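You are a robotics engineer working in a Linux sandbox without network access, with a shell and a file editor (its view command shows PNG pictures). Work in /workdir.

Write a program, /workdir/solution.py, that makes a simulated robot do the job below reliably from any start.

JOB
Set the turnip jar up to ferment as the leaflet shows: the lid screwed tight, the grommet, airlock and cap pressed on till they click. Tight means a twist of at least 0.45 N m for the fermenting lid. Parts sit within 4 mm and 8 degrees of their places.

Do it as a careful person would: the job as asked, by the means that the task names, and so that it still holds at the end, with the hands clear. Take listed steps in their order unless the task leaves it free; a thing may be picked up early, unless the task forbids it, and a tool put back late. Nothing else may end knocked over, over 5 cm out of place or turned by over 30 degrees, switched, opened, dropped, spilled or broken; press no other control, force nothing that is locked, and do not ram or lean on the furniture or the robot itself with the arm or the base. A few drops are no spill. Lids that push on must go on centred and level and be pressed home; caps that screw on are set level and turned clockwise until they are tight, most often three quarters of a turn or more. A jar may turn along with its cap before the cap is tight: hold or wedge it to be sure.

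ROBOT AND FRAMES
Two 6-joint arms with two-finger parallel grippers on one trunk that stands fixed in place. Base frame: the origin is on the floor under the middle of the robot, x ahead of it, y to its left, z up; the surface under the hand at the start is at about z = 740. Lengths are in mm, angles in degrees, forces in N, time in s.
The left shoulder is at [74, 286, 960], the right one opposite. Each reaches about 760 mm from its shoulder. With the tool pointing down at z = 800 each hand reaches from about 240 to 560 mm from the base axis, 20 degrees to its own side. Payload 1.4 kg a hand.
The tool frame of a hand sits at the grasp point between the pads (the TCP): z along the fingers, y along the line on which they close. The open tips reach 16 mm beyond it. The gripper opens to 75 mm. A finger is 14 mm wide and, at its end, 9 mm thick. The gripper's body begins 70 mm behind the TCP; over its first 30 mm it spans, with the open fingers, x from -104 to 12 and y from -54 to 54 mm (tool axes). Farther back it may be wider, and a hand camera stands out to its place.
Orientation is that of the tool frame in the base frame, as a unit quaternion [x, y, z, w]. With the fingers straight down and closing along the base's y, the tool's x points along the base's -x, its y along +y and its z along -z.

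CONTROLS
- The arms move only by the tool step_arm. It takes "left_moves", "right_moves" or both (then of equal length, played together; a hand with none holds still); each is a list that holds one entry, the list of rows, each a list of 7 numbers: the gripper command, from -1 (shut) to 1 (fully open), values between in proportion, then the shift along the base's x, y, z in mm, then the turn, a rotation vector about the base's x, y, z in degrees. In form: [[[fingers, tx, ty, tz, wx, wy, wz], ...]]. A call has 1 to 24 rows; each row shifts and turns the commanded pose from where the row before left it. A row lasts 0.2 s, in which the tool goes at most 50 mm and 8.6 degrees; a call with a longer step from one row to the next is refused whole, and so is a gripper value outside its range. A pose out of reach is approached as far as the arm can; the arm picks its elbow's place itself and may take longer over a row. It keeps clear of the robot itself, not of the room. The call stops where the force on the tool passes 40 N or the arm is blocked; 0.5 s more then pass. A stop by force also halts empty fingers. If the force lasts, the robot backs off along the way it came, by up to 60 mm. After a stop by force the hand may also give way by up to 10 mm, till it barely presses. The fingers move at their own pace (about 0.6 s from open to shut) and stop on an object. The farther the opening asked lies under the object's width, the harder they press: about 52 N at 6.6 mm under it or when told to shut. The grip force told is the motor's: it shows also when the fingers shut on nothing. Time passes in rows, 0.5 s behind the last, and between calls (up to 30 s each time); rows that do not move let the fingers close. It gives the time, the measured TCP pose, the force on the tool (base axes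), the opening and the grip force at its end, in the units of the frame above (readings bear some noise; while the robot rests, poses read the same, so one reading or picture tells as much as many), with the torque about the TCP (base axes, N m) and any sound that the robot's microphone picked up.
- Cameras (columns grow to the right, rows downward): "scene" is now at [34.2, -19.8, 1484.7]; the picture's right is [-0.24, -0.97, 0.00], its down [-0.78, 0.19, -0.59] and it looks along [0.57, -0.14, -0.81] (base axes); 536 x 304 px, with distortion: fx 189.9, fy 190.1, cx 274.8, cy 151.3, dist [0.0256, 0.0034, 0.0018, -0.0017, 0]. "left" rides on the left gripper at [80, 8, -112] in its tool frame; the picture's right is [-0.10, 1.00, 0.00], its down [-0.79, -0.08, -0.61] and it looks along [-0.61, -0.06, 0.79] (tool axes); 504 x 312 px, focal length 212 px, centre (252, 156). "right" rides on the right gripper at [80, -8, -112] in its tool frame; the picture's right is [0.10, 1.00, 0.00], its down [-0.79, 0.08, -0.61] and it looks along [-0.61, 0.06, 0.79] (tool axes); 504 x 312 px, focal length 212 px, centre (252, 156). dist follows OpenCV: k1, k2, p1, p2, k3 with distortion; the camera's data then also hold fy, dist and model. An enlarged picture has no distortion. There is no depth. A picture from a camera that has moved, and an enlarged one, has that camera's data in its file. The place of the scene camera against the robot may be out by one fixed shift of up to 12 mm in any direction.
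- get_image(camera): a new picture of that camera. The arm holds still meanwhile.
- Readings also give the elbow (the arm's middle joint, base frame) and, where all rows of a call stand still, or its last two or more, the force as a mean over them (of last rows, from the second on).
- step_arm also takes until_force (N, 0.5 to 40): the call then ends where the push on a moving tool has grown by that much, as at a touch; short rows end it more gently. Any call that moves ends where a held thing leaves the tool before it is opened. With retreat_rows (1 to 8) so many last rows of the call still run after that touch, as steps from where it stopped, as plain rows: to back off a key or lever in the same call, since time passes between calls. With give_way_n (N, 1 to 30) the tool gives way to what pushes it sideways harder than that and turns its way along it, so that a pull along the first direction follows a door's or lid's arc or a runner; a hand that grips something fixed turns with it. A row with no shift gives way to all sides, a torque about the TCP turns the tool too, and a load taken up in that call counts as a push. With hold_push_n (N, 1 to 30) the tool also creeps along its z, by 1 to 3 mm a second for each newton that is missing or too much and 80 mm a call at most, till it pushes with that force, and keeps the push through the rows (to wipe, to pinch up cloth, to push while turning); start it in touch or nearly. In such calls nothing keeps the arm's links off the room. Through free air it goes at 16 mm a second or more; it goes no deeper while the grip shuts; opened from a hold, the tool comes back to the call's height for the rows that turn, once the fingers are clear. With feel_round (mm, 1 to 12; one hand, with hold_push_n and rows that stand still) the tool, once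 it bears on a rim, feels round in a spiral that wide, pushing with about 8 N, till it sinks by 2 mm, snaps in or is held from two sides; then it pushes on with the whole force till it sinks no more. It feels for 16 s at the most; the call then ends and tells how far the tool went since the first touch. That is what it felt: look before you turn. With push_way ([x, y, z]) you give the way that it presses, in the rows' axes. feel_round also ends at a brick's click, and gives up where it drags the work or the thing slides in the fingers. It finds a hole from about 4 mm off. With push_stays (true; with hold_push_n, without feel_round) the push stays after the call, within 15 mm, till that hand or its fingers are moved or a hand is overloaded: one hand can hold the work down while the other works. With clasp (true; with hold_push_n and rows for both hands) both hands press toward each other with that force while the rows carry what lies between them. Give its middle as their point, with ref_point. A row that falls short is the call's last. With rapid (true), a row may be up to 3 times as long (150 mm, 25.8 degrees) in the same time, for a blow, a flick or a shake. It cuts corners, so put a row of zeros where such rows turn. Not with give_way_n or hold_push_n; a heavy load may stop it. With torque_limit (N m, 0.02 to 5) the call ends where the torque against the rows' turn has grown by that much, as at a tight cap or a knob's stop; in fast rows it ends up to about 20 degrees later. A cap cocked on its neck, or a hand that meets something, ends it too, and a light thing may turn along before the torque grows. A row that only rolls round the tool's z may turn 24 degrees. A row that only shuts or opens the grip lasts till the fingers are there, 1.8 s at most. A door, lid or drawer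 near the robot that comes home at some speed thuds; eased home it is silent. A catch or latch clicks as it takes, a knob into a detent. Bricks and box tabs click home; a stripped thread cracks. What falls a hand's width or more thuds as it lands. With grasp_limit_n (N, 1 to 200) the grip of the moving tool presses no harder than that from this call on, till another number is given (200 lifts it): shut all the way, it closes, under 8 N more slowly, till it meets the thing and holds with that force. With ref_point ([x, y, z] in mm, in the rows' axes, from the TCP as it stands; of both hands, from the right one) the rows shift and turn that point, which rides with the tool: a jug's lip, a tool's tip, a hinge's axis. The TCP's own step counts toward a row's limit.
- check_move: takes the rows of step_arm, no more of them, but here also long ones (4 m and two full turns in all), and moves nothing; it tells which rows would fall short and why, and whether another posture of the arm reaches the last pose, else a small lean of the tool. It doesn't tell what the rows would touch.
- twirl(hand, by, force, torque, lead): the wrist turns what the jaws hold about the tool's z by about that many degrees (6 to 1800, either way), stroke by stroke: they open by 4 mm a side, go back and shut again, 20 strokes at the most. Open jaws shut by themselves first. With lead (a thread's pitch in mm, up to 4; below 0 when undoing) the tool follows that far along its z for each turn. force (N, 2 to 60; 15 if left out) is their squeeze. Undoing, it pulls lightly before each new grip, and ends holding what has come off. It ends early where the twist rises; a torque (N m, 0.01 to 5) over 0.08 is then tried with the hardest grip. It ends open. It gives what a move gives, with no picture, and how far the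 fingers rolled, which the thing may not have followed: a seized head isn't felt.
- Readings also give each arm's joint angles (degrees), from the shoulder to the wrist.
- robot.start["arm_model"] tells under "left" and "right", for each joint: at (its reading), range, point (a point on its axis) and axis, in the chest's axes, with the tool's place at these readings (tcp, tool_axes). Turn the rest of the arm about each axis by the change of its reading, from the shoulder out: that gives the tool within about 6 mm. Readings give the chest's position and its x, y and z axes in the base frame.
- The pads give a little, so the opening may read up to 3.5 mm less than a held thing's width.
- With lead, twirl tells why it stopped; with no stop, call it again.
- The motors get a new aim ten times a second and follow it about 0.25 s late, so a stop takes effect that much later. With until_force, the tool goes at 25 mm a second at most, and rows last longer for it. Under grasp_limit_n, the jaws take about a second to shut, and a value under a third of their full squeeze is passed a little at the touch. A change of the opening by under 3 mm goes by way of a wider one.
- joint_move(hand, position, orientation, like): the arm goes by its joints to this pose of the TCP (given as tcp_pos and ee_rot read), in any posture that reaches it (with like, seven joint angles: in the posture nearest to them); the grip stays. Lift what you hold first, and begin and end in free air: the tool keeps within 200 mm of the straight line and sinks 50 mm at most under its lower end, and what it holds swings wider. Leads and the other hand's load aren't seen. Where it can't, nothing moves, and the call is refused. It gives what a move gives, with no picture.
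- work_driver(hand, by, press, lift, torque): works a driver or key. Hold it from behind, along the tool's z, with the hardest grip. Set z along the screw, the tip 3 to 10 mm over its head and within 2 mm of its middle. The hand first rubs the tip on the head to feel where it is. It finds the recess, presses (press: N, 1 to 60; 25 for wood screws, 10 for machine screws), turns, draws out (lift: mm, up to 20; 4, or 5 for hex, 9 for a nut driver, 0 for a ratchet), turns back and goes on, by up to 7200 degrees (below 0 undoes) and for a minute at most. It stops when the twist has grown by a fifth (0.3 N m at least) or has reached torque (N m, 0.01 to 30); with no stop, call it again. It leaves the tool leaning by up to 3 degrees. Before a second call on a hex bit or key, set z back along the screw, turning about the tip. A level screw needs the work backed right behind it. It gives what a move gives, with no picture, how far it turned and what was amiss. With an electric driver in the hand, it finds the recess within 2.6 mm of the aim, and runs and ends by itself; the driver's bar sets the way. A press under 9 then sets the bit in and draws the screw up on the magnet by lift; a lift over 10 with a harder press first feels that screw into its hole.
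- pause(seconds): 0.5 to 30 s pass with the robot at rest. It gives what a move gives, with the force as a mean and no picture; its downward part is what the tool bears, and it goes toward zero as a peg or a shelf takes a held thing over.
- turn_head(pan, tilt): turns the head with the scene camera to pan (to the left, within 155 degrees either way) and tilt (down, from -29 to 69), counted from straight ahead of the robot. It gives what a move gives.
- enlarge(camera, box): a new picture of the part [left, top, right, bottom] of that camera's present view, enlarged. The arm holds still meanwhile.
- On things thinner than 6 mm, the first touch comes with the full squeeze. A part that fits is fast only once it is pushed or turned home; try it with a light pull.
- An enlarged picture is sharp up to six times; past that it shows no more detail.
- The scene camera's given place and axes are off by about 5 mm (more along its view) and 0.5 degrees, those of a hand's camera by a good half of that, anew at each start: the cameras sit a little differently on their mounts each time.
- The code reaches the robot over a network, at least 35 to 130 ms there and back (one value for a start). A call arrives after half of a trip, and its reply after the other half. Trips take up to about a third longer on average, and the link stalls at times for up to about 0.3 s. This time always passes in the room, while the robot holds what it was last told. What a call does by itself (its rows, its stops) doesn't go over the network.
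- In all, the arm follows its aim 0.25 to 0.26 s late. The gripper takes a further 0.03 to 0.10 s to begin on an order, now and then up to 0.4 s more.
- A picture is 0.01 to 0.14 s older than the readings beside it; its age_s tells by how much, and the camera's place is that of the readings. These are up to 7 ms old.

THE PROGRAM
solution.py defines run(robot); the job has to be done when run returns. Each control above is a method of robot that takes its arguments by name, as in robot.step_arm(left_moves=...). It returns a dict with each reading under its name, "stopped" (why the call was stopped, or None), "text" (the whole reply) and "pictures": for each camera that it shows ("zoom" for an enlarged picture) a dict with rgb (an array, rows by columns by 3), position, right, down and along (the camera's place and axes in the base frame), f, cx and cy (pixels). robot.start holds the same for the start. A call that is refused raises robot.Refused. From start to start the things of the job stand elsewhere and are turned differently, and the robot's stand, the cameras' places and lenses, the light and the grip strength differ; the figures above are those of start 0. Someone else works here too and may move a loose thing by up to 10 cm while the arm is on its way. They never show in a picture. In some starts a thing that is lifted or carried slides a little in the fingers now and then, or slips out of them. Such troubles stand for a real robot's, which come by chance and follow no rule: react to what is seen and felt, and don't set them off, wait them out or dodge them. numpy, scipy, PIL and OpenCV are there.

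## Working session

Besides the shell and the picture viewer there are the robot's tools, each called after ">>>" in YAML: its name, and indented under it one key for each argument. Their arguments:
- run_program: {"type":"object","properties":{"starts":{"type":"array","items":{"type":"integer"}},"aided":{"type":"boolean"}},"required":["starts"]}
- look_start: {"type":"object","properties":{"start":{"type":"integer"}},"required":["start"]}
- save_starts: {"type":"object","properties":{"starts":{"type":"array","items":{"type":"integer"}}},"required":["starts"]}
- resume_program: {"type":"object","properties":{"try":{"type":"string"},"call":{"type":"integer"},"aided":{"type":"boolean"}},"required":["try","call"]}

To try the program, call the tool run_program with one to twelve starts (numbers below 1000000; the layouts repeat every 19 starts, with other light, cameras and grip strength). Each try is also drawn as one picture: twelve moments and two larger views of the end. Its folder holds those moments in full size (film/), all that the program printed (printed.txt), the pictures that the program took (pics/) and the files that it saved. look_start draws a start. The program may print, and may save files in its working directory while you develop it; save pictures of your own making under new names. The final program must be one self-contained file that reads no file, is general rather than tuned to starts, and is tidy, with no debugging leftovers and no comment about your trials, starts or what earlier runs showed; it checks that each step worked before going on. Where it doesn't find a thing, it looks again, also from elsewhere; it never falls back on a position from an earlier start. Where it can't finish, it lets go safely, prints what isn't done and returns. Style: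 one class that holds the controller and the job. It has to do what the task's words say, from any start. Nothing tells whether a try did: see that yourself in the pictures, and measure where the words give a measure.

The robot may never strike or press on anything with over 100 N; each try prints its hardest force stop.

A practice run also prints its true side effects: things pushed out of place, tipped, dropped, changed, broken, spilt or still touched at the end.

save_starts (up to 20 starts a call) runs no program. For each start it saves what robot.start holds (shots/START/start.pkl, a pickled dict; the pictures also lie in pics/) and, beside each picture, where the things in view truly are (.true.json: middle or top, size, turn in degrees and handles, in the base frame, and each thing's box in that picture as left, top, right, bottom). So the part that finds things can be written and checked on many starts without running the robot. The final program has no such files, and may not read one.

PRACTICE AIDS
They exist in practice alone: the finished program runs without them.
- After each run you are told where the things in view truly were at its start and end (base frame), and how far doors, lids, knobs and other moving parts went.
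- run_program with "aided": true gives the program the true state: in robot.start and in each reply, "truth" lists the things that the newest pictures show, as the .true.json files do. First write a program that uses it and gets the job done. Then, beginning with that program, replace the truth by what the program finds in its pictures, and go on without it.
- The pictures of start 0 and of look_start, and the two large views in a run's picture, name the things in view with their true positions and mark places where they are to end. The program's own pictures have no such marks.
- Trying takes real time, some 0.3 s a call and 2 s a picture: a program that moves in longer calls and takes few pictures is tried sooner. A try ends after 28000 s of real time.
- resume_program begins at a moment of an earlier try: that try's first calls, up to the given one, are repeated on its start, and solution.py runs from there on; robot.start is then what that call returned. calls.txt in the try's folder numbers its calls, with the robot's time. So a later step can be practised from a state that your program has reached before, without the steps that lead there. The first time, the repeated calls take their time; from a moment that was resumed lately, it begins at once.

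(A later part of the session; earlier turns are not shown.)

```bash
cd /workdir && cat src/50_job.py
```

```text
# ---------------------------------------------------------------- the controller and the job

class Fermenter:
    """Sets the turnip jar up to ferment. A step that goes wrong raises RuntimeError and is tried again."""

    def __init__(self, robot):
        self.robot, self.now = robot, dict(robot.start)
        self.arms = {hand: Data(aim=self.joints(hand), gap=75.0, friction=FRICTION, load=None, parked=False,
                                way_out=UP) for hand in SIDES}
        self.cameras = {name: Data(error=NO_ERROR, shift=np.zeros(3), colour=None, lens=None,
                                   home=self.joints(name) if name in SIDES else None) for name in (*SIDES, 'scene')}
        self.sightings, self.things, self.fitted, self.boards, self.missed = [], [], [], [], []
        self.jar = self.handle = self.leaflet = self.edge = self.rack = self.placed = None
        self.calibrated, self.centred, self.handle_seen, self.tight = [], 0, False, False
        self.to_run_down, self.snaps, self.clicks, self.tried = THREAD, 0, 0, []

    # ------------------------------------------------------------ readings and motion

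    def call(self, control, **arguments):
        reply = getattr(self.robot, control)(**arguments)
        self.now.update(reply)
        heard = str(reply.get('heard') or '')
        self.snaps += heard.count('snap') + heard.count('click')
        self.clicks += heard.count('snap') + heard.count('click') - heard.count('pop')
        return reply

    def reading(self, hand):
        return np.array(self.now[hand + '_tcp_pos']), Rotation.from_quat(self.now[hand + '_ee_rot']).as_matrix()

    def joints(self, hand):
        """The joint angles, reckoned from the tool's reading, which is finer than their own."""
        read = np.array(self.now[hand + '_joint angles'])[[0, 1, 3, 4, 5, 6]]
        reckoned = inverse(hand, *self.reading(hand))
        return reckoned if abs(reckoned - read).max() < 1 else read

    def tool(self, hand):
        """Where the tool truly is."""
        return forward(hand, self.joints(hand), self.cameras[hand].error)

    def gap(self, hand):
        return self.now[hand + '_finger_gap']

    def solve(self, hand, at, axes):
        joints = inverse(hand, at, axes, self.cameras[hand].error)
        if not ((joints > JOINT_LOW + 1) & (joints < JOINT_HIGH - 1)).all():
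            raise RuntimeError(f'the {hand} arm does not reach there')
        return joints

    def steps(self, hand, path):
        """The tool's shift and turn from each of these postures to the next."""
        places = forward(hand, np.vstack([self.arms[hand].aim, path]))
        turns = turn_of(places.axes[1:] @ np.swapaxes(places.axes[:-1], 1, 2))
        return np.hstack([np.diff(places.at, axis=0), turns])

    def barred(self, hand, path):
        """Tells whether the robot would hold an arm back from these postures, to keep it off the other one."""
        rows = [[1.0, *step] for step in self.steps(hand, path).tolist()]
        return 'other arm' in self.call('check_move', **{hand + '_moves': [rows]})['text']

    def play(self, hand, path, gaps=None, bearing=False):
        """Tell an arm these joint angles, one to a row. It may be stopped only if it is meant to bear on something."""
        arm, rows = self.arms[hand], []
        for step, gap in zip(self.steps(hand, path), [arm.gap] * len(path) if gaps is None else gaps):
            count = int(max(norm(step[:3]) / 49, norm(step[3:]) / 8.4)) + 1
            rows += [[float(gap) / 37.5 - 1, *(step / count).tolist()]] * count
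            arm.gap = gap
        for first in range(0, len(rows), 24):
            stopped = self.call('step_arm', **{hand + '_moves': [rows[first:first + 24]]})['stopped']
            if stopped:
                arm.aim = self.joints(hand)
                arm.load = None if 'left the tool' in stopped else arm.load
                if bearing and 'blocked' in stopped:
                    return
                raise RuntimeError(f'the {hand} arm stopped: {stopped}')
        arm.aim = np.array(path[-1])

    def sweep(self, hand, corners, pace=1.0):
        """Move through these postures in free air, softly, each joint told ahead by as much as it sticks."""
        corners = np.vstack([self.arms[hand].aim, corners])
        steps = np.diff(corners, axis=0)
        ways = np.linalg.norm(np.diff(forward(hand, corners).at, axis=0), axis=1)
        rows = np.maximum.reduce([ways / 28, abs(steps).max(1) / 5, abs(steps[:, 1:4].sum(1)) / 5]) / pace + 1e-3
        marks = np.append(0, np.cumsum(rows))
        count = int(np.ceil(marks[-1])) + 2
        speeds = np.minimum(np.minimum(np.arange(count), np.arange(count)[::-1]) + 1, 3)
        times = np.cumsum(speeds) / speeds.sum() * marks[-1]
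        path = np.array([np.interp(times, marks, joint) for joint in corners.T]).T
        ahead = np.clip(np.diff(path, axis=0, prepend=corners[:1]) / 0.04, -1, 1) * self.friction(hand, path)
        self.play(hand, np.vstack([path + ahead, path[-1] + ahead[-1], path[-1]]))
        self.arms[hand].aim = self.joints(hand)

    def friction(self, hand, joints):
        """Half the band (degrees) in which each joint sticks; it is wider the farther the arm reaches."""
        reach = np.linalg.norm(forward(hand, joints).at[..., :2] - [60, 300 * SIDES[hand]], axis=-1, keepdims=True)
        return self.arms[hand].friction * (1 + np.array([0, 0.0016, 0.0006, 0.0006, 0, 0]) * (reach - 480))

    def tremble(self, hand, path, fading=8, strength=1.3):
        """A path with a tremor on it that keeps the joints from sticking, and that fades out at its end."""
        path = np.vstack([path, np.repeat(path[-1:], fading + 1, axis=0)])
        sizes = np.concatenate([np.full(len(path) - fading - 1, strength), np.linspace(strength, 0.7, fading), [0]])
        wave = np.where((np.arange(len(path)) + 1) // 2 % 2, -1.0, 1.0) * sizes
        return path + np.outer(wave, SHAKE * self.friction(hand, path[-1]))

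    def line(self, hand, at, axes, step):
        """Postures along the straight line from the tool's aim to a pose."""
        here = forward(hand, self.arms[hand].aim, self.cameras[hand].error)
        turned = turn_of(axes @ here.axes.T)
        count = int(max(norm(at - here.at), 3 * norm(turned)) / step) + 1
        shares = np.arange(1, count + 1) / count
        return self.solve(hand, here.at + np.outer(shares, at - here.at),
                          np.array([turn(share * turned) @ here.axes for share in shares]))

    def ease(self, hand, at, axes, step=3.5, within=np.inf, free=True):
        """Bring the tool to a pose exactly. In free air the aim is then tied to where the arm came to rest."""
        for _ in range(3):
            self.play(hand, self.tremble(hand, self.line(hand, at, axes, step)))
            if free and self.now[hand + '_force'][2] > 6:
                raise RuntimeError(f'the {hand} hand has met something')
            if free:
                self.arms[hand].aim = self.joints(hand)
            if norm((self.tool(hand).at - at) * [1, 1, 0.5]) < within:
                break

    def height_over(self, hand, at):
        return float(self.tool(hand).at[2] - at[2])

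    def shoulder_turn(self, hand, down):
        """The turn of the shoulder alone that lowers the tool by so much."""
        return np.degrees(down / norm(self.tool(hand).at[:2] - [60, 300 * SIDES[hand]])) * SHOULDER

    def slide(self, hand, down, onward=False):
        """Lower or lift the tool by the shoulder. With no tremor, the other joints stick and keep it in line."""
        here = self.joints(hand)
        start = self.arms[hand].aim if onward else here + np.sign(down) * self.friction(hand, here) * SHOULDER
        self.play(hand, np.linspace(start, start + self.shoulder_turn(hand, down), 9))

    def creep(self, hand, at):
        """Bring the pads down to a place, finely: three joints are told on, step by step, till each slips there."""
        arm, error = self.arms[hand], self.cameras[hand].error
        for near in np.linspace(0.45, 1.45, 40):
            here, landed = self.joints(hand), self.now[hand + '_force'][2] > 5
            places = forward(hand, here + 0.01 * np.vstack([np.zeros(6), CREEPING]), error)
            pads = places.at + places.axes @ PAD
            levers, miss = (pads[1:] - pads[0]) / 0.01, at - pads[0]
            if norm(miss[:2]) < near + landed and (miss[2] > -1.5 or landed):
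                return
            lack = np.linalg.solve(levers.T, miss + 2 * max(norm(miss[:2]) - near, 0) * UP)
            lack[1] = 0 if landed else max(lack[1], 0)
            lack = lack * (abs(lack) * np.linalg.norm(levers, axis=1) > 0.3) @ CREEPING
            step = np.sign(lack) * np.maximum(0.6 * abs(lack), 0.15 * self.friction(hand, here))
            self.play(hand, np.linspace(arm.aim, arm.aim + step, 4)[1:])
        raise RuntimeError(f'the {hand} arm does not come to rest in line')

    def let_down(self, hand, at, axes, clear):
        """Bring the tool to a pose, slowly and with no tremor. It is lined up this high over it, clear of all."""
        posture, error = self.solve(hand, at, axes), self.cameras[hand].error
        over, near = (forward(hand, posture - self.shoulder_turn(hand, up), error) for up in (clear + 10, clear))
        self.ease(hand, over.at, over.axes, 2.0, within=3.0)
        self.creep(hand, near.at + near.axes @ PAD)
        self.slide(hand, clear, onward=True)

    def relax(self, hand):
        """Stop pushing, without pulling: aim the arm at where it is."""
        self.play(hand, np.linspace(self.arms[hand].aim, self.joints(hand), 4)[1:], bearing=True)

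    def shift(self, hand, by, pace=1.0):
        """Move the tool straight, by as much of this shift as the arm can."""
        here = forward(hand, self.arms[hand].aim, self.cameras[hand].error)
        path = inverse(hand, here.at + np.outer(np.arange(1, 9) / 8, by), here.axes, self.cameras[hand].error)
        reached = ((path > JOINT_LOW + 1) & (path < JOINT_HIGH - 1)).all(1) & (path[:, 2] > STRETCHED)
        if reached[0]:
            self.sweep(hand, path[np.cumprod(reached) > 0], pace)

    def withdraw(self, hand):
        arm = self.arms[hand]
        way, arm.way_out = arm.way_out, UP
        self.shift(hand, 50 * way, 0.35)

    def open(self, hand, gap):
        arm = self.arms[hand]
        if abs(arm.gap - min(gap, 75)) > 0.5:
            self.play(hand, [arm.aim] * 3, [min(gap, 75)] * 3)
        arm.load = None

    def shut(self, hand, width):
        """Close the fingers gently on something of this width, then with their whole force."""
        arm = self.arms[hand]
        gaps = [*np.arange(arm.gap - 6, max(width - 4, 1), -6), 0, 0, 0]
        self.play(hand, [arm.aim] * len(gaps), gaps)
        if not width - 5 < self.gap(hand) < width + 3:
            raise RuntimeError(f"the fingers shut to {self.gap(hand)} mm, not on {width:.0f}")

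    # ------------------------------------------------------------ keeping clear

    def ground(self, points):
        """Height of the table, a board or the gasket's rack under these points."""
        height = np.full(np.shape(points)[:-1], TABLE)
        for board in self.boards:
            height[(abs((points - board.at) @ board.axes)[..., :2] < [130, 120]).all(-1)] = TABLE + BOARD
        if self.rack is not None:
            height[np.linalg.norm((points - self.rack)[..., :2], axis=-1) < 47] = TABLE + 2 * BOARD
        return height

    def furniture(self):
        """All that stands still: the robot's stand, the table, the boards and the leaflet."""
        found = [block((0, 0, 565), (178, 700, 300)), block((500, -760, 900), (700, 130, 600))]
        found.append(block(((self.edge or 200) + 500, 0, TABLE - 50), (500, 900, 50)))
        found += [block(board.at, (130, 120, BOARD), board.axes) for board in self.boards]
        if self.boards:
            grey = self.boards[1]
            found += [block(grey.at + grey.axes @ [*spot, BOARD], size) for spot, *size in PEGS]
        if self.rack is not None:
            found.append(block([*self.rack[:2], TABLE + BOARD], (47, BOARD)))
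        if self.leaflet is not None:
            sheet = self.leaflet.axes @ about(1, LEAFLET_LEAN)
            found.append(block(self.leaflet.at + sheet @ [25, 0, 150], (30, 215, 160), sheet))
        return found

    def obstacles(self, hand, *but):
        """What an arm must keep clear of, but for these things."""
        found = self.furniture() + [block((100, -440 * SIDES[hand], 1200), (240, 195, 340))]
        if not self.arms[OTHER[hand]].parked:
            found += arm_blocks(self.tool(OTHER[hand]))
        for thing in self.things + self.fitted[3:] + [self.jar]:
            if thing is not None and all(thing is not other for other in but):
                found += blocks_of(thing.name, thing)
        if self.handle is not None and all(other != 'handle' for other in but if isinstance(other, str)):
            found.append(handle_block(self.jar, self.handle))
        return found

    def room(self, hand, postures):
        """For each posture, the least room around the arm and what it holds."""
        arm = self.arms[hand]
        balls = hand_balls(max(arm.gap, self.gap(hand)))
        if arm.load:
            rings = ring_points(arm.load.name, arm.load)[::2]
            balls = np.vstack([balls, np.column_stack([rings, np.ones(len(rings))])])
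        return clearances(forward(hand, postures, self.cameras[hand].error), balls, self.obstacles(hand)).min(1)

    def travel(self, hand, goal):
        """Go to a posture by the shortest way that keeps well clear of everything."""
        error, start, loaded = self.cameras[hand].error, self.arms[hand].aim, self.arms[hand].load is not None
        ends = forward(hand, np.array([start, goal]), error)
        if abs(goal - start).max() < 0.5:
            return

        def detours(k):
            inward = -unit((ends.at[k] - [60, 300 * SIDES[hand], 0]) * [1, 1, 0])
            ways = [up * UP + back * inward for up in (40, 90, 150, 220) for back in (0, 60, 130)]
            postures = inverse(hand, ends.at[k] + ways, ends.axes[k], error)
            return [[]] + [[posture] for posture in postures[np.isfinite(strain(postures))]]

        def shortfall(route):
            postures = np.vstack([np.linspace(a, b, int(abs(b - a).max() / 1.5) + 2) for a, b in zip(route, route[1:])])
            room, at = self.room(hand, postures), forward(hand, postures, error).at
            near_ends = [room[k] - 1 + 0.2 * np.linalg.norm(at - at[k], axis=1) for k in (0, -1)]
            return (np.minimum(np.minimum(*near_ends), 24) - room).max()

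        def length(route):
            beyond_table = np.maximum(self.edge + 60 - forward(hand, route).at[1:-1, 0], 0).sum() if loaded else 0
            return np.linalg.norm(np.diff(route, axis=0) * [1, 1, 0.7, 0.5, 0.4, 0.3], axis=1).sum() + beyond_table

        high = [[], *([inverse(hand, [60, 300 * SIDES[hand], 1080] + 330 * level(heading), tool(heading, 35))]
< truncated lines 266-487 >
            wanted, spot = [name for name in self.missing() if name in names], np.array([x, y, TABLE + 15])
            if not wanted:
                return
            try:
                hand = self.vantage(spot, lambda sight: 6 * (1 + sight[:, 2]) + 2 * side * sight[:, 1], (230.0, 290.0))
            except RuntimeError:
                continue
            view = self.look(hand, np.array([spot + reach * level(heading) for heading in range(0, 360, 45)]))
            allowed = self.open_ground(view)
            for name in wanted:
                for seen in find_part(name, view, allowed, self.ground, self.others()):
                    apart = all(norm(seen.at - thing.at) > 20 for thing in self.things)
                    if name in self.missing() and seen.score > 0.6 and apart:
                        self.things.append(self.new_thing(name, seen))

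    def calibrate(self, hand):
        """Learn the arm's friction, where its camera sits, and how far it is from its readings."""
        side, camera, arm = SIDES[hand], self.cameras[hand], self.arms[hand]
        bands = []
        for k, (at, heading, tilt) in enumerate((((400, 320, 980), 0, 15), ((450, 170, 1010), -35, 40))):
            posture = inverse(hand, np.array(at) * [1, side, 1], tool(side * heading, tilt))
            self.travel(hand, posture)
            if k == 0:
                self.find_mount(hand)
            rests = []
            for way in (1, -1):
                self.play(hand, posture + np.outer([1.5, 3, 3.5, 2.7, 1.8, 0.9, 0], way * SHAKE))
                rests.append(self.joints(hand))
            bands.append((rests[0] - rests[1]) * SHAKE / 2 / self.friction(hand, posture))
            self.sight_things(hand, 45.0 if k == 0 else 15.0)
        arm.friction = FRICTION * np.clip((sum(bands) + 1) / 3, 0.7, 1.4)
        self.calibrated.append(hand)

    def find_mount(self, hand):
        camera, views, gaps = self.cameras[hand], [], []
        self.snap(hand)
        for gap in (0, 75):
            self.open(hand, gap)
            here = self.tool(hand)
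            corners = np.array([(0, y, z) for y in (-55, 55) for z in (25, -40)])
            views.append(make_view(self.snap(hand, here.at + corners @ here.axes.T), camera.colour))
            gaps.append(self.gap(hand))
        shift, agreeing = camera_shift(views, gaps)
        if agreeing > 50:
            camera.shift = camera.shift + shift
        self.snap(hand)

    def sight_things(self, hand, reach):
        """Look at the things that are in view, the plainest first, and adjust the cameras by each."""
        plain = ['gasket', 'follower', 'cap', 'weight', 'jar', 'lid', 'cup', 'grommet', 'bell']
        for thing in sorted(self.things + [self.jar], key=lambda thing: plain.index(thing.name)):
            if norm(thing.at - self.tool(hand).at) > 450 or self.shows(hand, ring_points(thing.name, thing)) < 0.85:
                continue
            view = self.look(hand, around(thing.name, thing, reach + 8))
            if thing is self.jar:
                seen = find_jar(view, thing, reach, 0.15 * reach, 30.0)
            else:
                guess = search(thing.name, thing, view, reach + 5)[0]
                seen = fit(thing.name, guess, view, self.others(thing), 0.1 * reach + 4, 12.0, 30.0)
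            if seen.score > 0.62 and seen.seen > 0.6:
                self.note(hand, view, seen, thing)
                adjust(self.cameras, self.sightings)
                reach = max(0.6 * reach, 12.0)

    def inspect(self, hand, thing, anew=True):
        """A close look at a loose part. Returns it as it truly lies."""
        name, others = thing.name, self.others(thing)
        view = self.look(hand, around(name, thing, 18.0 if anew else 6.0))
        guesses = [search(name, thing, view, 20.0)[0] if anew else thing]
        if anew:
            guesses += resting_guesses(name, view.eye, guesses[0].at, float(self.ground(thing.at)))
        seen = best_fit(name, guesses, view, others, 5.0 if anew else 3.0, 6.0, 0.09)
        seen = fit(name, seen, view, others, 1.5, 10.0, 10.0)
        if seen.score < 0.55 or seen.seen < 0.3:
            self.forget(thing)
            self.missed.append(thing.at)
            raise RuntimeError(f'the {name} is not where it was seen')
        sure = thing.sure and abs(seen.axis @ thing.axis) > 0.8 and norm(seen.at - thing.at) < 15
        if name == 'bell' or (name == 'cap' and anew):
            closed_end = thing.axis if sure and name == 'bell' else closed_end_of(name, seen, view)
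            if closed_end is not None:
                seen.axis, sure = seen.axis * np.sign(seen.axis @ closed_end), True
        if norm(seen.at - thing.at) > 8 or angle(seen.axis, thing.axis) > 25:
            self.forget(thing)
            thing = self.new_thing(name, seen)
            self.things.append(thing)
        if anew:
            self.note(hand, view, seen, thing)
            adjust(self.cameras, self.sightings)
            base, last = self.base_of(hand), self.sightings[-1]
            seen = pose(base.at + base.axes @ last.at, base.axes @ last.axis)
        thing.at, thing.axis, thing.sure = seen.at, seen.axis, sure or name != 'bell'
        if thing.doubt < 1 and abs(thing.at[2] - thing.height) < 4:
            sight = thing.at - view.eye
            thing.at = thing.at + 0.6 * sight * (thing.height - thing.at[2]) / min(sight[2], -60)
        if thing.upright and angle(thing.axis, UP) < 4:
            thing.axis = UP
        return thing

    def forget(self, thing):
        self.things = [other for other in self.things if other is not thing]

    def load_pose(self, hand):
        here, load = self.tool(hand), self.arms[hand].load
        return pose(here.at + here.axes @ load.at, here.axes @ load.axis)

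    def check_load(self, hand):
        """See how the part now sits in the fingers."""
        load, here, guess = self.arms[hand].load, self.tool(hand), self.load_pose(hand)
        if self.gap(hand) < load.hold.width - 6:
            raise RuntimeError(f'the {load.name} has slipped out')
        view, others = self.look(hand, around(load.name, guess, 8.0)), self.others(load)
        play = here.axes @ np.diag(np.square([4.0, 0.7, 4.0])) @ here.axes.T
        seen = fit(load.name, guess, view, others, 3.0, 8.0, play)
        if seen.score < 0.7:
            pad = here.at + here.axes @ PAD
            for pivot in (turn(degrees * here.axes[:, 1]) for degrees in (0, -15, 15, -35, 35)):
                start = pose(pad + pivot @ (guess.at - pad), pivot @ guess.axis)
                slipped = (search(load.name, start, view, 10.0)[0].at - start.at) @ here.axes
                start.at += here.axes @ (slipped * [1, 0, 1])
                other = fit(load.name, start, view, others, 4.0, 10.0, play)
                seen = other if other.evidence > seen.evidence + 0.06 else seen
        if seen.score < 0.55:
            raise RuntimeError(f'the {load.name} is not to be seen in the fingers')
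        load.at, load.axis = (seen.at - here.at) @ here.axes, seen.axis @ here.axes

    # ------------------------------------------------------------ planning grips

    def grips(self, name, at, but=None, fitting=False):
        """Cost of each way to hold a part at a pose (by hand, hold and tilt), and the best heading for it."""
        part, ways = PARTS[name], holds(name)
        costs = np.full((2, len(ways), len(TILTS), len(HEADINGS)), np.inf)
        tilts, headings = np.meshgrid(TILTS, HEADINGS, indexing='ij')
        for (h, hand), (k, hold) in itertools.product(enumerate(SIDES), enumerate(ways)):
            error = self.cameras[hand].error
            place, axes = grip_on(at, hold, headings, tilts)
            usable = (axes[..., 2, 2] < (0.05 if fitting else -0.25)) & (abs(axes[..., 2, 1]) < 0.4)
            usable &= (abs(tilts) == 90) | (hold.roll == 0)
            place, axes = place[usable], axes[usable]
            if not len(place):
                continue
            rise = rise_over(name, at, hold) + 8
            if fitting:
                rise = max(part.meet + 14 - part.stop, rise * (part.tips > 0) + 8)
            postures = inverse(hand, place, axes, error)
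            cost = (strain(postures) + strain(inverse(hand, place + rise * UP, axes, error))) / 2
            cost += 8 * axes[:, 2, 1] ** 2 + 3 * (fitting and hold.level != ways[0].level) + (hold.roll != 0)
            for tried in self.tried:
                if tried.hand == hand and norm(tried.at - at.at) < 15:
                    cost += 3 * ramp(degrees_apart(axes, tried.axes), 40, 10)
            reached = np.isfinite(cost)
            if reached.any():
                cost[reached] += self.crowding(hand, postures[reached], min(hold.width + 16, 75), but, on_jar(at))
            costs[h, k][usable] = cost
        if fitting:
            costs += ((((TILTS - 30) / 25) ** 2).clip(0, 4) + 8 * ((TILTS > part.tilt) | (TILTS < -10)))[:, None]
        return Data(cost=costs.min(-1), heading=HEADINGS[costs.argmin(-1)], all=costs)

    def crowding(self, hand, postures, gap, but, at_jar):
        """The cost of how little room the hand has in these grips. Its tips may just touch the ground."""
        place, balls = forward(hand, postures, self.cameras[hand].error), hand_balls(gap)
        room = clearances(place, balls, self.obstacles(hand, but))
        if at_jar:
            return lack_of(room[:, 16:].min(1))
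        tips = place.at[:, None] + balls[:4, :3] @ np.swapaxes(place.axes, 1, 2)
        nearby = self.ground(tips[:, :, None] + [15 * level(heading) for heading in range(0, 360, 60)])
        at_edge = (nearby > tips[..., 2:] - 1).any(1).mean(1)
        room[:, :4] = 2 * room[:, :4] + 13
        room[:, 16:] -= 7
        room[:, 35:38] += 4
        return lack_of(room.min(1)) + 8 * at_edge

    def free_spots(self, name, but):
        """Some flat, open places at which a part can be put down."""
        radius = max(SHAPES[name].radius, SHAPES[name].height / 2)
        depths = np.arange(self.edge + radius + 22, 600, 12.0)
        grid = np.array([(x, y, 0) for x in depths for y in range(-420, 421, 12)])
        heights = self.ground(grid[:, None] + [(radius + 16) * level(heading) for heading in range(0, 360, 30)])
        grid[:, 2] = heights.max(1)
        raised = [each for each in self.obstacles('left', but) if len(each.half) == 2 or each.half[0] < 100]
        room = distance_to(raised, grid + 10 * UP) - radius
        good = (np.ptp(heights, axis=1) < 1) & (room > 18)
        grid, room = grid[good], room[good]
        wishes = [(self.edge + 50, 0), (self.edge + 50, 170), (self.edge + 50, -170), (420, 290), (420, -290), (460, 0)]
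        cramped = 3 * np.maximum(60 - room, 0)
        best = {int(np.argmin(np.linalg.norm(grid[:, :2] - wish, axis=1) + cramped)) for wish in wishes}
        return [grid[k] for k in sorted(best)]

    def stopovers(self, name, but):
        """Ways to put a part down so as to grip it anew: the pose to let go in, and the costs of both grips."""
        found, lean = [], PARTS[name].lean
        for spot, (tilt, height) in itertools.product(self.free_spots(name, but), rest_poses(name)):
            lying = 0 < tilt < 180
            for heading in range(0, 360, 45) if lying else [0]:
                rest = pose(spot + height * UP, about(2, heading) @ about(1, tilt) @ UP)
                again = self.grips(name, rest, but)
                risk = 6.0 if (name, tilt == 0) in (('cup', True), ('cap', False)) else 1.0 * (tilt > 0)
                found.append(Data(at=rest, put=again, again=again, risk=risk))
                if lying:
                    leans = [(heading, tilt + 18)] * (name == 'grommet' and tilt == 90)
                else:
                    leans = [(way, lean) for way in range(0, 360, 90) if tilt == 0 and lean]
                for way, leaning in leans:
                    loose = pose(spot, about(2, way) @ about(1, leaning) @ UP)
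                    loose.at[2] += spot[2] - ring_points(name, loose)[:, 2].min()
                    found.append(Data(at=loose, put=self.grips(name, loose, but), again=again, risk=risk + 2))
        return found

    def choose(self, name, costs, but=None, regrip=False):
        """Of the grips that have these costs, the best for taking a part to the jar, by way of stopovers if need be."""
        seat = self.seat(name)
        seat.at = seat.at + PARTS[name].stop * UP
        there = self.grips(name, seat, but, fitting=True)
        onward, stopovers = [there.cost], []
        if regrip or (costs + there.cost).min() > 6.5:
            stopovers = self.stopovers(name, but)
            for _ in range(3):
                least = np.min(onward, axis=0)
                onward = [there.cost] + [7 + stop.risk + stop.put.cost + (stop.again.cost + least).min()
                                         for stop in stopovers]
        total = costs + np.array(onward)
        total[0] += 50 * regrip
        if not np.isfinite(total.min()):
            raise RuntimeError(f'no way to bring the {name} to the jar')
        goal, *grip = np.unravel_index(total.argmin(), total.shape)
        grip, stop = tuple(grip), stopovers[goal - 1] if goal else Data(at=seat, put=there)
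        hold, tilt = holds(name)[grip[1]], TILTS[grip[2]]
        return Data(grip=grip, hand=list(SIDES)[grip[0]], hold=hold, tilt=tilt, stopover=stop.at if goal else None,
                    cost=total.min(), axes_there=grip_on(stop.at, hold, stop.put.heading[grip], tilt)[1])

    def plan(self, thing, near=None):
        """How to grip a loose part; a hand that is near it already is preferred as it stands."""
        costs = self.grips(thing.name, thing, thing).all
        for k, hold in enumerate(holds(thing.name) if near else ()):
            apart = degrees_apart(grip_on(thing, hold, *np.meshgrid(HEADINGS, TILTS))[1], self.tool(near).axes)
            costs[list(SIDES).index(near), k] += np.minimum(apart / 40, 1.0) ** 2 - 1.5
        plan = self.choose(thing.name, costs.min(-1), thing)
        plan.axes = grip_on(thing, plan.hold, HEADINGS[costs[plan.grip].argmin()], plan.tilt)[1]
        return plan

    def plan_onward(self, hand):
        """Where to take the part that a hand holds. It is gripped anew if it sits badly or has failed to go on."""
        load, ways = self.arms[hand].load, holds(self.arms[hand].load.name)
        misses = [norm((tool_at(load, hold, np.eye(3)))) + 99 * (hold.roll != load.hold.roll) for hold in ways]
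        k = int(np.argmin(misses))
        axis = (tool(0, TILTS) @ about(2, ways[k].roll))[:, 2]
        off = np.degrees(np.arccos(np.clip(axis @ load.axis, -1, 1)))
        costs = np.full((2, len(ways), len(TILTS)), np.inf)
        costs[list(SIDES).index(hand), k] = np.where(off < off.min() + 6, off / 3, np.inf)
        off_centre = norm(np.cross(PAD - load.at, load.axis)) > 5.5 and load.name == 'weight'
        return self.choose(load.name, costs, regrip=off_centre or load.tries > 1)
```

```bash
cd /workdir && sed -n 265,490p src/50_job.py
```

```text
        high = [[], *([inverse(hand, [60, 300 * SIDES[hand], 1080] + 330 * level(heading), tool(heading, 35))]
                      for heading in SIDES[hand] * np.array([-45, -15, 15]))]
        routes = [np.array([start, *a, *b, *c, goal]) for a, b, c in itertools.product(detours(0), high, detours(1))]
        routes.sort(key=length)
        tried = []
        for route in routes[:30] + routes[30::4]:
            tried.append((shortfall(route), route))
            if tried[-1][0] <= 0:
                break
        lack, route = min(tried, key=lambda pair: pair[0])
        if lack > 10:
            raise RuntimeError(f'no clear way for the {hand} arm')
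        self.arms[hand].parked = False
        self.sweep(hand, route[1:], 0.8 if loaded else 1.1)

    def park(self, hand):
        side = SIDES[hand]
        if not self.arms[hand].parked:
            self.travel(hand, inverse(hand, np.array([290, 375 * side, 1100]), tool(12 * side, 35)))
            self.arms[hand].parked = True
        if not self.arms[hand].load:
            self.open(hand, 75)

    # ------------------------------------------------------------ looking

    def base_of(self, name):
        camera = self.cameras[name]
        return camera_base(name, camera, self.joints(name) if name in SIDES else None, camera.error)

    def snap(self, name, points=None):
        """A picture, enlarged around these points if any, with its camera given in the frame that it rides on."""
        camera = self.cameras[name]
        if points is None:
            picture = dict(self.call('get_image', camera=name)['pictures'][name])
        else:
            base, size = self.base_of(name), camera.lens.size
            pixels = project(camera.lens, (points - base.at) @ base.axes).clip(0, size)
            half = size * np.clip((np.ptp(pixels, axis=0) / size).max(), 1 / 6, 1) / 2
            middle = np.clip((pixels.min(0) + pixels.max(0)) / 2, half, size - half)
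            box = [float(x) for x in (*(middle - half), *(middle + half))]
            picture = dict(self.call('enlarge', camera=name, box=box)['pictures']['zoom'])
        if camera.home is None:
            camera.home = np.array(picture['position'], float)
        at, axes = self.reading(name) if name in SIDES else (camera.home, np.eye(3))
        picture['position'] = (picture['position'] - at) @ axes + camera.shift
        for key in ('right', 'down', 'along'):
            picture[key] = picture[key] @ axes
        if points is None:
            camera.colour = table_colour_in(picture['rgb']) if camera.colour is None else camera.colour
            camera.lens = lens_of(picture)
        return picture

    def look(self, name, points=None):
        """A view of the room, with the fingers masked."""
        view, base = make_view(self.snap(name, points), self.cameras[name].colour), self.base_of(name)
        if name in SIDES:
            hide_hand(view, self.gap(name))
        view.eye, view.axes = base.at + base.axes @ view.eye, view.axes @ base.axes.T
        return view

    def shows(self, name, points):
        """The share of these points that lie in a camera's field, clear of its fingers."""
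        lens, base = self.cameras[name].lens, self.base_of(name)
        lens = Data(**vars(lens), hidden=np.zeros(lens.size[::-1], np.float32))
        hide_hand(lens, self.gap(name))
        return in_sight(lens, project(lens, (points - base.at) @ base.axes)).mean()

    def others(self, but=None):
        """Names and poses of what may hide a thing."""
        found = [(thing.name, thing) for thing in self.things + self.fitted if thing is not but]
        if self.jar is not None and but is not self.jar:
            found.append(stacked(['jar', 'turnips'], self.jar)[1])
        for hand, arm in self.arms.items():
            if arm.load and arm.load is not but:
                found.append((arm.load.name, self.load_pose(hand)))
        return found

    def new_thing(self, name, seen):
        """A thing at rest, with the height that its middle should have and the doubt about that."""
        tilt, height = min(rest_poses(name), key=lambda rest: abs(rest[0] - angle(seen.axis, UP)))
        rim = ring_points(name, seen, 5.0)
        under = self.ground(rim[rim[:, 2] < rim[:, 2].min() + 0.3 * height + 2])
        flat = np.ptp(under) < 1 and abs(tilt - angle(seen.axis, UP)) < 9
        thing = Data(name=name, at=seen.at, axis=seen.axis, height=under.mean() + height, doubt=0.7 if flat else 5.0,
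                     upright=flat and tilt == 0, sure=name != 'bell')
        if name == 'jar':
            thing.height, thing.doubt, thing.upright = TABLE + height, 0.7, True
        elif on_jar(seen):
            thing.height, thing.doubt, thing.upright = seen.at[2], 20.0, False
        return thing

    def note(self, name, view, seen, thing):
        """Keep a sighting, to tell the camera's error from."""
        base, far = self.base_of(name), norm(seen.at - view.eye)
        across = 0.5 + 0.0015 * far if name in SIDES else 1.5
        along = far * (0.006 + 0.2 / SHAPES[thing.name].radius * far / 200 if name in SIDES else 0.2)
        lean = np.hypot(np.sqrt(np.trace(seen.spread[3:, 3:])), np.radians(0.6))
        self.sightings.append(Data(
            camera=name, joints=self.joints(name) if name in SIDES else np.zeros(6), thing=thing,
            at=(seen.at - base.at) @ base.axes, axis=seen.axis @ base.axes,
            weights=frame(seen.at - view.eye).T / np.array([[across], [across], [along]]),
            upright=(name in SIDES and thing.upright) / lean))

    def overview(self, areas):
        """The table from above, with the arms out of the way, from pictures of these areas (x, y and half sizes)."""
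        for hand in SIDES:
            self.park(hand)
        base, pictures = self.base_of('scene'), []
        for x, y, deep, wide in areas:
            corners = np.array([(x + a, y + b, TABLE) for a in (-deep, deep) for b in (-wide, wide)])
            picture = self.snap('scene', corners)
            picture['position'] = base.at + picture['position']
            pictures.append(dict(picture, **{key: base.axes @ picture[key] for key in ('right', 'down', 'along')}))
        return top_view(pictures, self.cameras['scene'].colour)

    def survey(self):
        """Look over the table with the scene camera, and bring the map of it up to date."""
        top = self.overview([(x, y, 150, 200) for x in (560, 310) for y in (0, 370, -370)]
                            + [(790, y, 130, 330) for y in (290, -290)])
        self.leaflet, self.edge = find_leaflet(top), table_edge(top)
        self.boards = [find_board(top, white) for white in (True, False)]
        self.rack = self.boards[0].at + self.boards[0].axes @ [55, -55, 0]
        self.survey_jar(top, allowed_ground(top, self.leaflet, self.edge))
        allowed = self.open_ground(top)
        for name in PARTS:
            self.survey_parts(name, top, allowed)

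    def glance(self):
        """Survey the table anew if anything on it has been moved."""
        top = self.overview([(480, y, 230, 290) for y in (270, -270)])
        if not all(self.in_place(thing, top) for thing in self.things + [self.jar]):
            self.survey()

    def in_place(self, thing, top):
        """Tells whether the view from above shows a thing where it was, or could not show it there for the jar."""
        if thing is self.jar:
            seen = fit(['jar', 'turnips'], thing, top, self.others(thing), 6.0, 1.0, (6.0, 6.0, 4.0))
            return seen.score > 0.4 and norm((seen.at - thing.at)[:2]) < 12
        seen = fit(thing.name, thing, top, self.others(thing), 5.0, 5.0, 5.0)
        sight = thing.at + np.linspace(0, 0.4, 20)[:, None] * (top.eye - thing.at)
        stack = [each for part in [self.jar, *self.fitted[4:]] for each in blocks_of(part.name, part)]
        hidden = distance_to(stack, sight).min() < 3
        return hidden or seen.evidence > 0.07 and norm(seen.at - thing.at) < 9

    def open_ground(self, view):
        """Mask of where a picture may show loose parts."""
        allowed = allowed_ground(view, self.leaflet, self.edge)
        for name, at in stacked(['jar', 'turnips'], self.jar)[1:] + [(part.name, part) for part in self.fitted]:
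            fill(view, allowed, ring_points(name, at, 2.0), 0.0)
        return allowed

    def survey_jar(self, top, allowed):
        """Find the jar, where it was or else by the colour of the turnips. A handle that is not seen is behind it."""
        if self.jar is None or not self.in_place(self.jar, top):
            found = [find_jar(top, pose(spot + (SEATS['jar'] - SEATS['turnips']) * UP), 30.0, height=12.0)
                     for spot in patches('turnips', top, allowed)[:4]]
            seen = max(found, key=lambda each: each.evidence, default=None)
            if seen is None or seen.score < 0.45:
                raise RuntimeError('the jar is not to be seen')
            seen.at = on_plane(top, project(top, seen.at), TABLE + SEATS['jar'])
            self.jar = self.jar or seen
            self.move_jar((seen.at - self.jar.at) * [1, 1, 0])
            self.note('scene', top, seen, self.jar)
        (heading, plain), behind = find_handle(top, self.jar), heading_of(self.jar.at - top.eye)
        self.handle_seen = plain > 0.015
        self.handle = heading if self.handle_seen else behind + np.clip(wrap((self.handle or 0) - behind), -25, 25)

    def move_jar(self, by):
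        for part in self.fitted:
            part.at = part.at + by
        self.jar = self.new_thing('jar', pose(self.jar.at + by))

    def survey_parts(self, name, top, allowed):
        """Find the loose parts of one kind. One that is not seen is taken to be hidden where it was."""
        known = [thing for thing in self.things if thing.name == name]
        wanted = ORDER[len(self.fitted):].count(name)
        still = [thing for thing in known if self.in_place(thing, top)]
        if len(still) < wanted:
            for seen in find_part(name, top, allowed, self.ground, [stacked(['jar', 'turnips'], self.jar)[1]]):
                refuted = sum(norm(seen.at - at) < 12 for at in self.missed) > 1
                if len(still) < wanted and not refuted and all(norm(seen.at - thing.at) > 20 for thing in still):
                    still.append(self.new_thing(name, seen))
                    self.note('scene', top, seen, still[-1])
        still += [thing for thing in known if all(norm(thing.at - other.at) > 20 for other in still)]
        self.things = [thing for thing in self.things if thing.name != name] + still[:wanted]

    def missing(self):
        """The kinds of which fewer loose parts are known than are still to be fitted."""
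        known = [thing.name for thing in self.things]
        return [name for name in PARTS if known.count(name) < ORDER[len(self.fitted):].count(name)]

    def vantage(self, point, dislike, distances=(150.0, 200.0, 260.0), hands=tuple(SIDES)):
        """Take a hand to where its camera sees a point, along a line of sight that is little disliked."""
        grid = np.meshgrid(np.arange(-110, 111, 10.0), np.arange(-10, 51, 10.0), distances, (0.1, 0.45))
        heading, tilt, far, up = (each.ravel() for each in grid)
        axes, options = tool(heading, tilt), []
        for hand in hands:
            lens = self.cameras[hand].lens
            sight = (axes @ unit(lens.axes[2] - up[:, None] * lens.axes[1])[..., None])[..., 0]
            eye = point - far[:, None] * sight
            postures = inverse(hand, eye - axes @ lens.eye, axes, self.cameras[hand].error)
            cost = strain(postures) + dislike(sight) + far / 100 + self.arms[hand].parked
            if norm((point - self.jar.at)[:2]) > 55:
                line = point + np.linspace(0, 1, 12)[:, None, None] * (eye - point)
                cost += 8 * ramp(distance_to(blocks_of('jar', self.jar), line).min(0), 15, -5)
            reached = np.isfinite(cost)
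            if reached.any():
                cost = cost[reached] + 20 * ramp(self.room(hand, postures[reached]), 35, 10)
                options.append((cost.min(), hand, postures[reached][cost.argmin()]))
        cost, hand, posture = min(options, key=lambda option: option[0], default=(np.inf, None, None))
        if cost > 20:
            raise RuntimeError('no hand can look there')
        if OTHER[hand] in hands:
            self.park(OTHER[hand])
        self.travel(hand, posture)
        return hand

    def seek(self, names):
        """Look for missing parts of these kinds with the hand cameras: behind the jar first, then everywhere."""
        behind = self.jar.at + 105 * unit((self.jar.at - self.cameras['scene'].home) * [1, 1, 0])
        spots = [(*behind[:2], side, 90) for side in (-1, 1)]
        spots += [(x, y, 0, 130) for y in (-110, 110, -320, 320, -500, 500) for x in (self.edge + 110, 590)]
        for x, y, side, reach in spots:
            wanted, spot = [name for name in self.missing() if name in names], np.array([x, y, TABLE + 15])
            if not wanted:
                return
```

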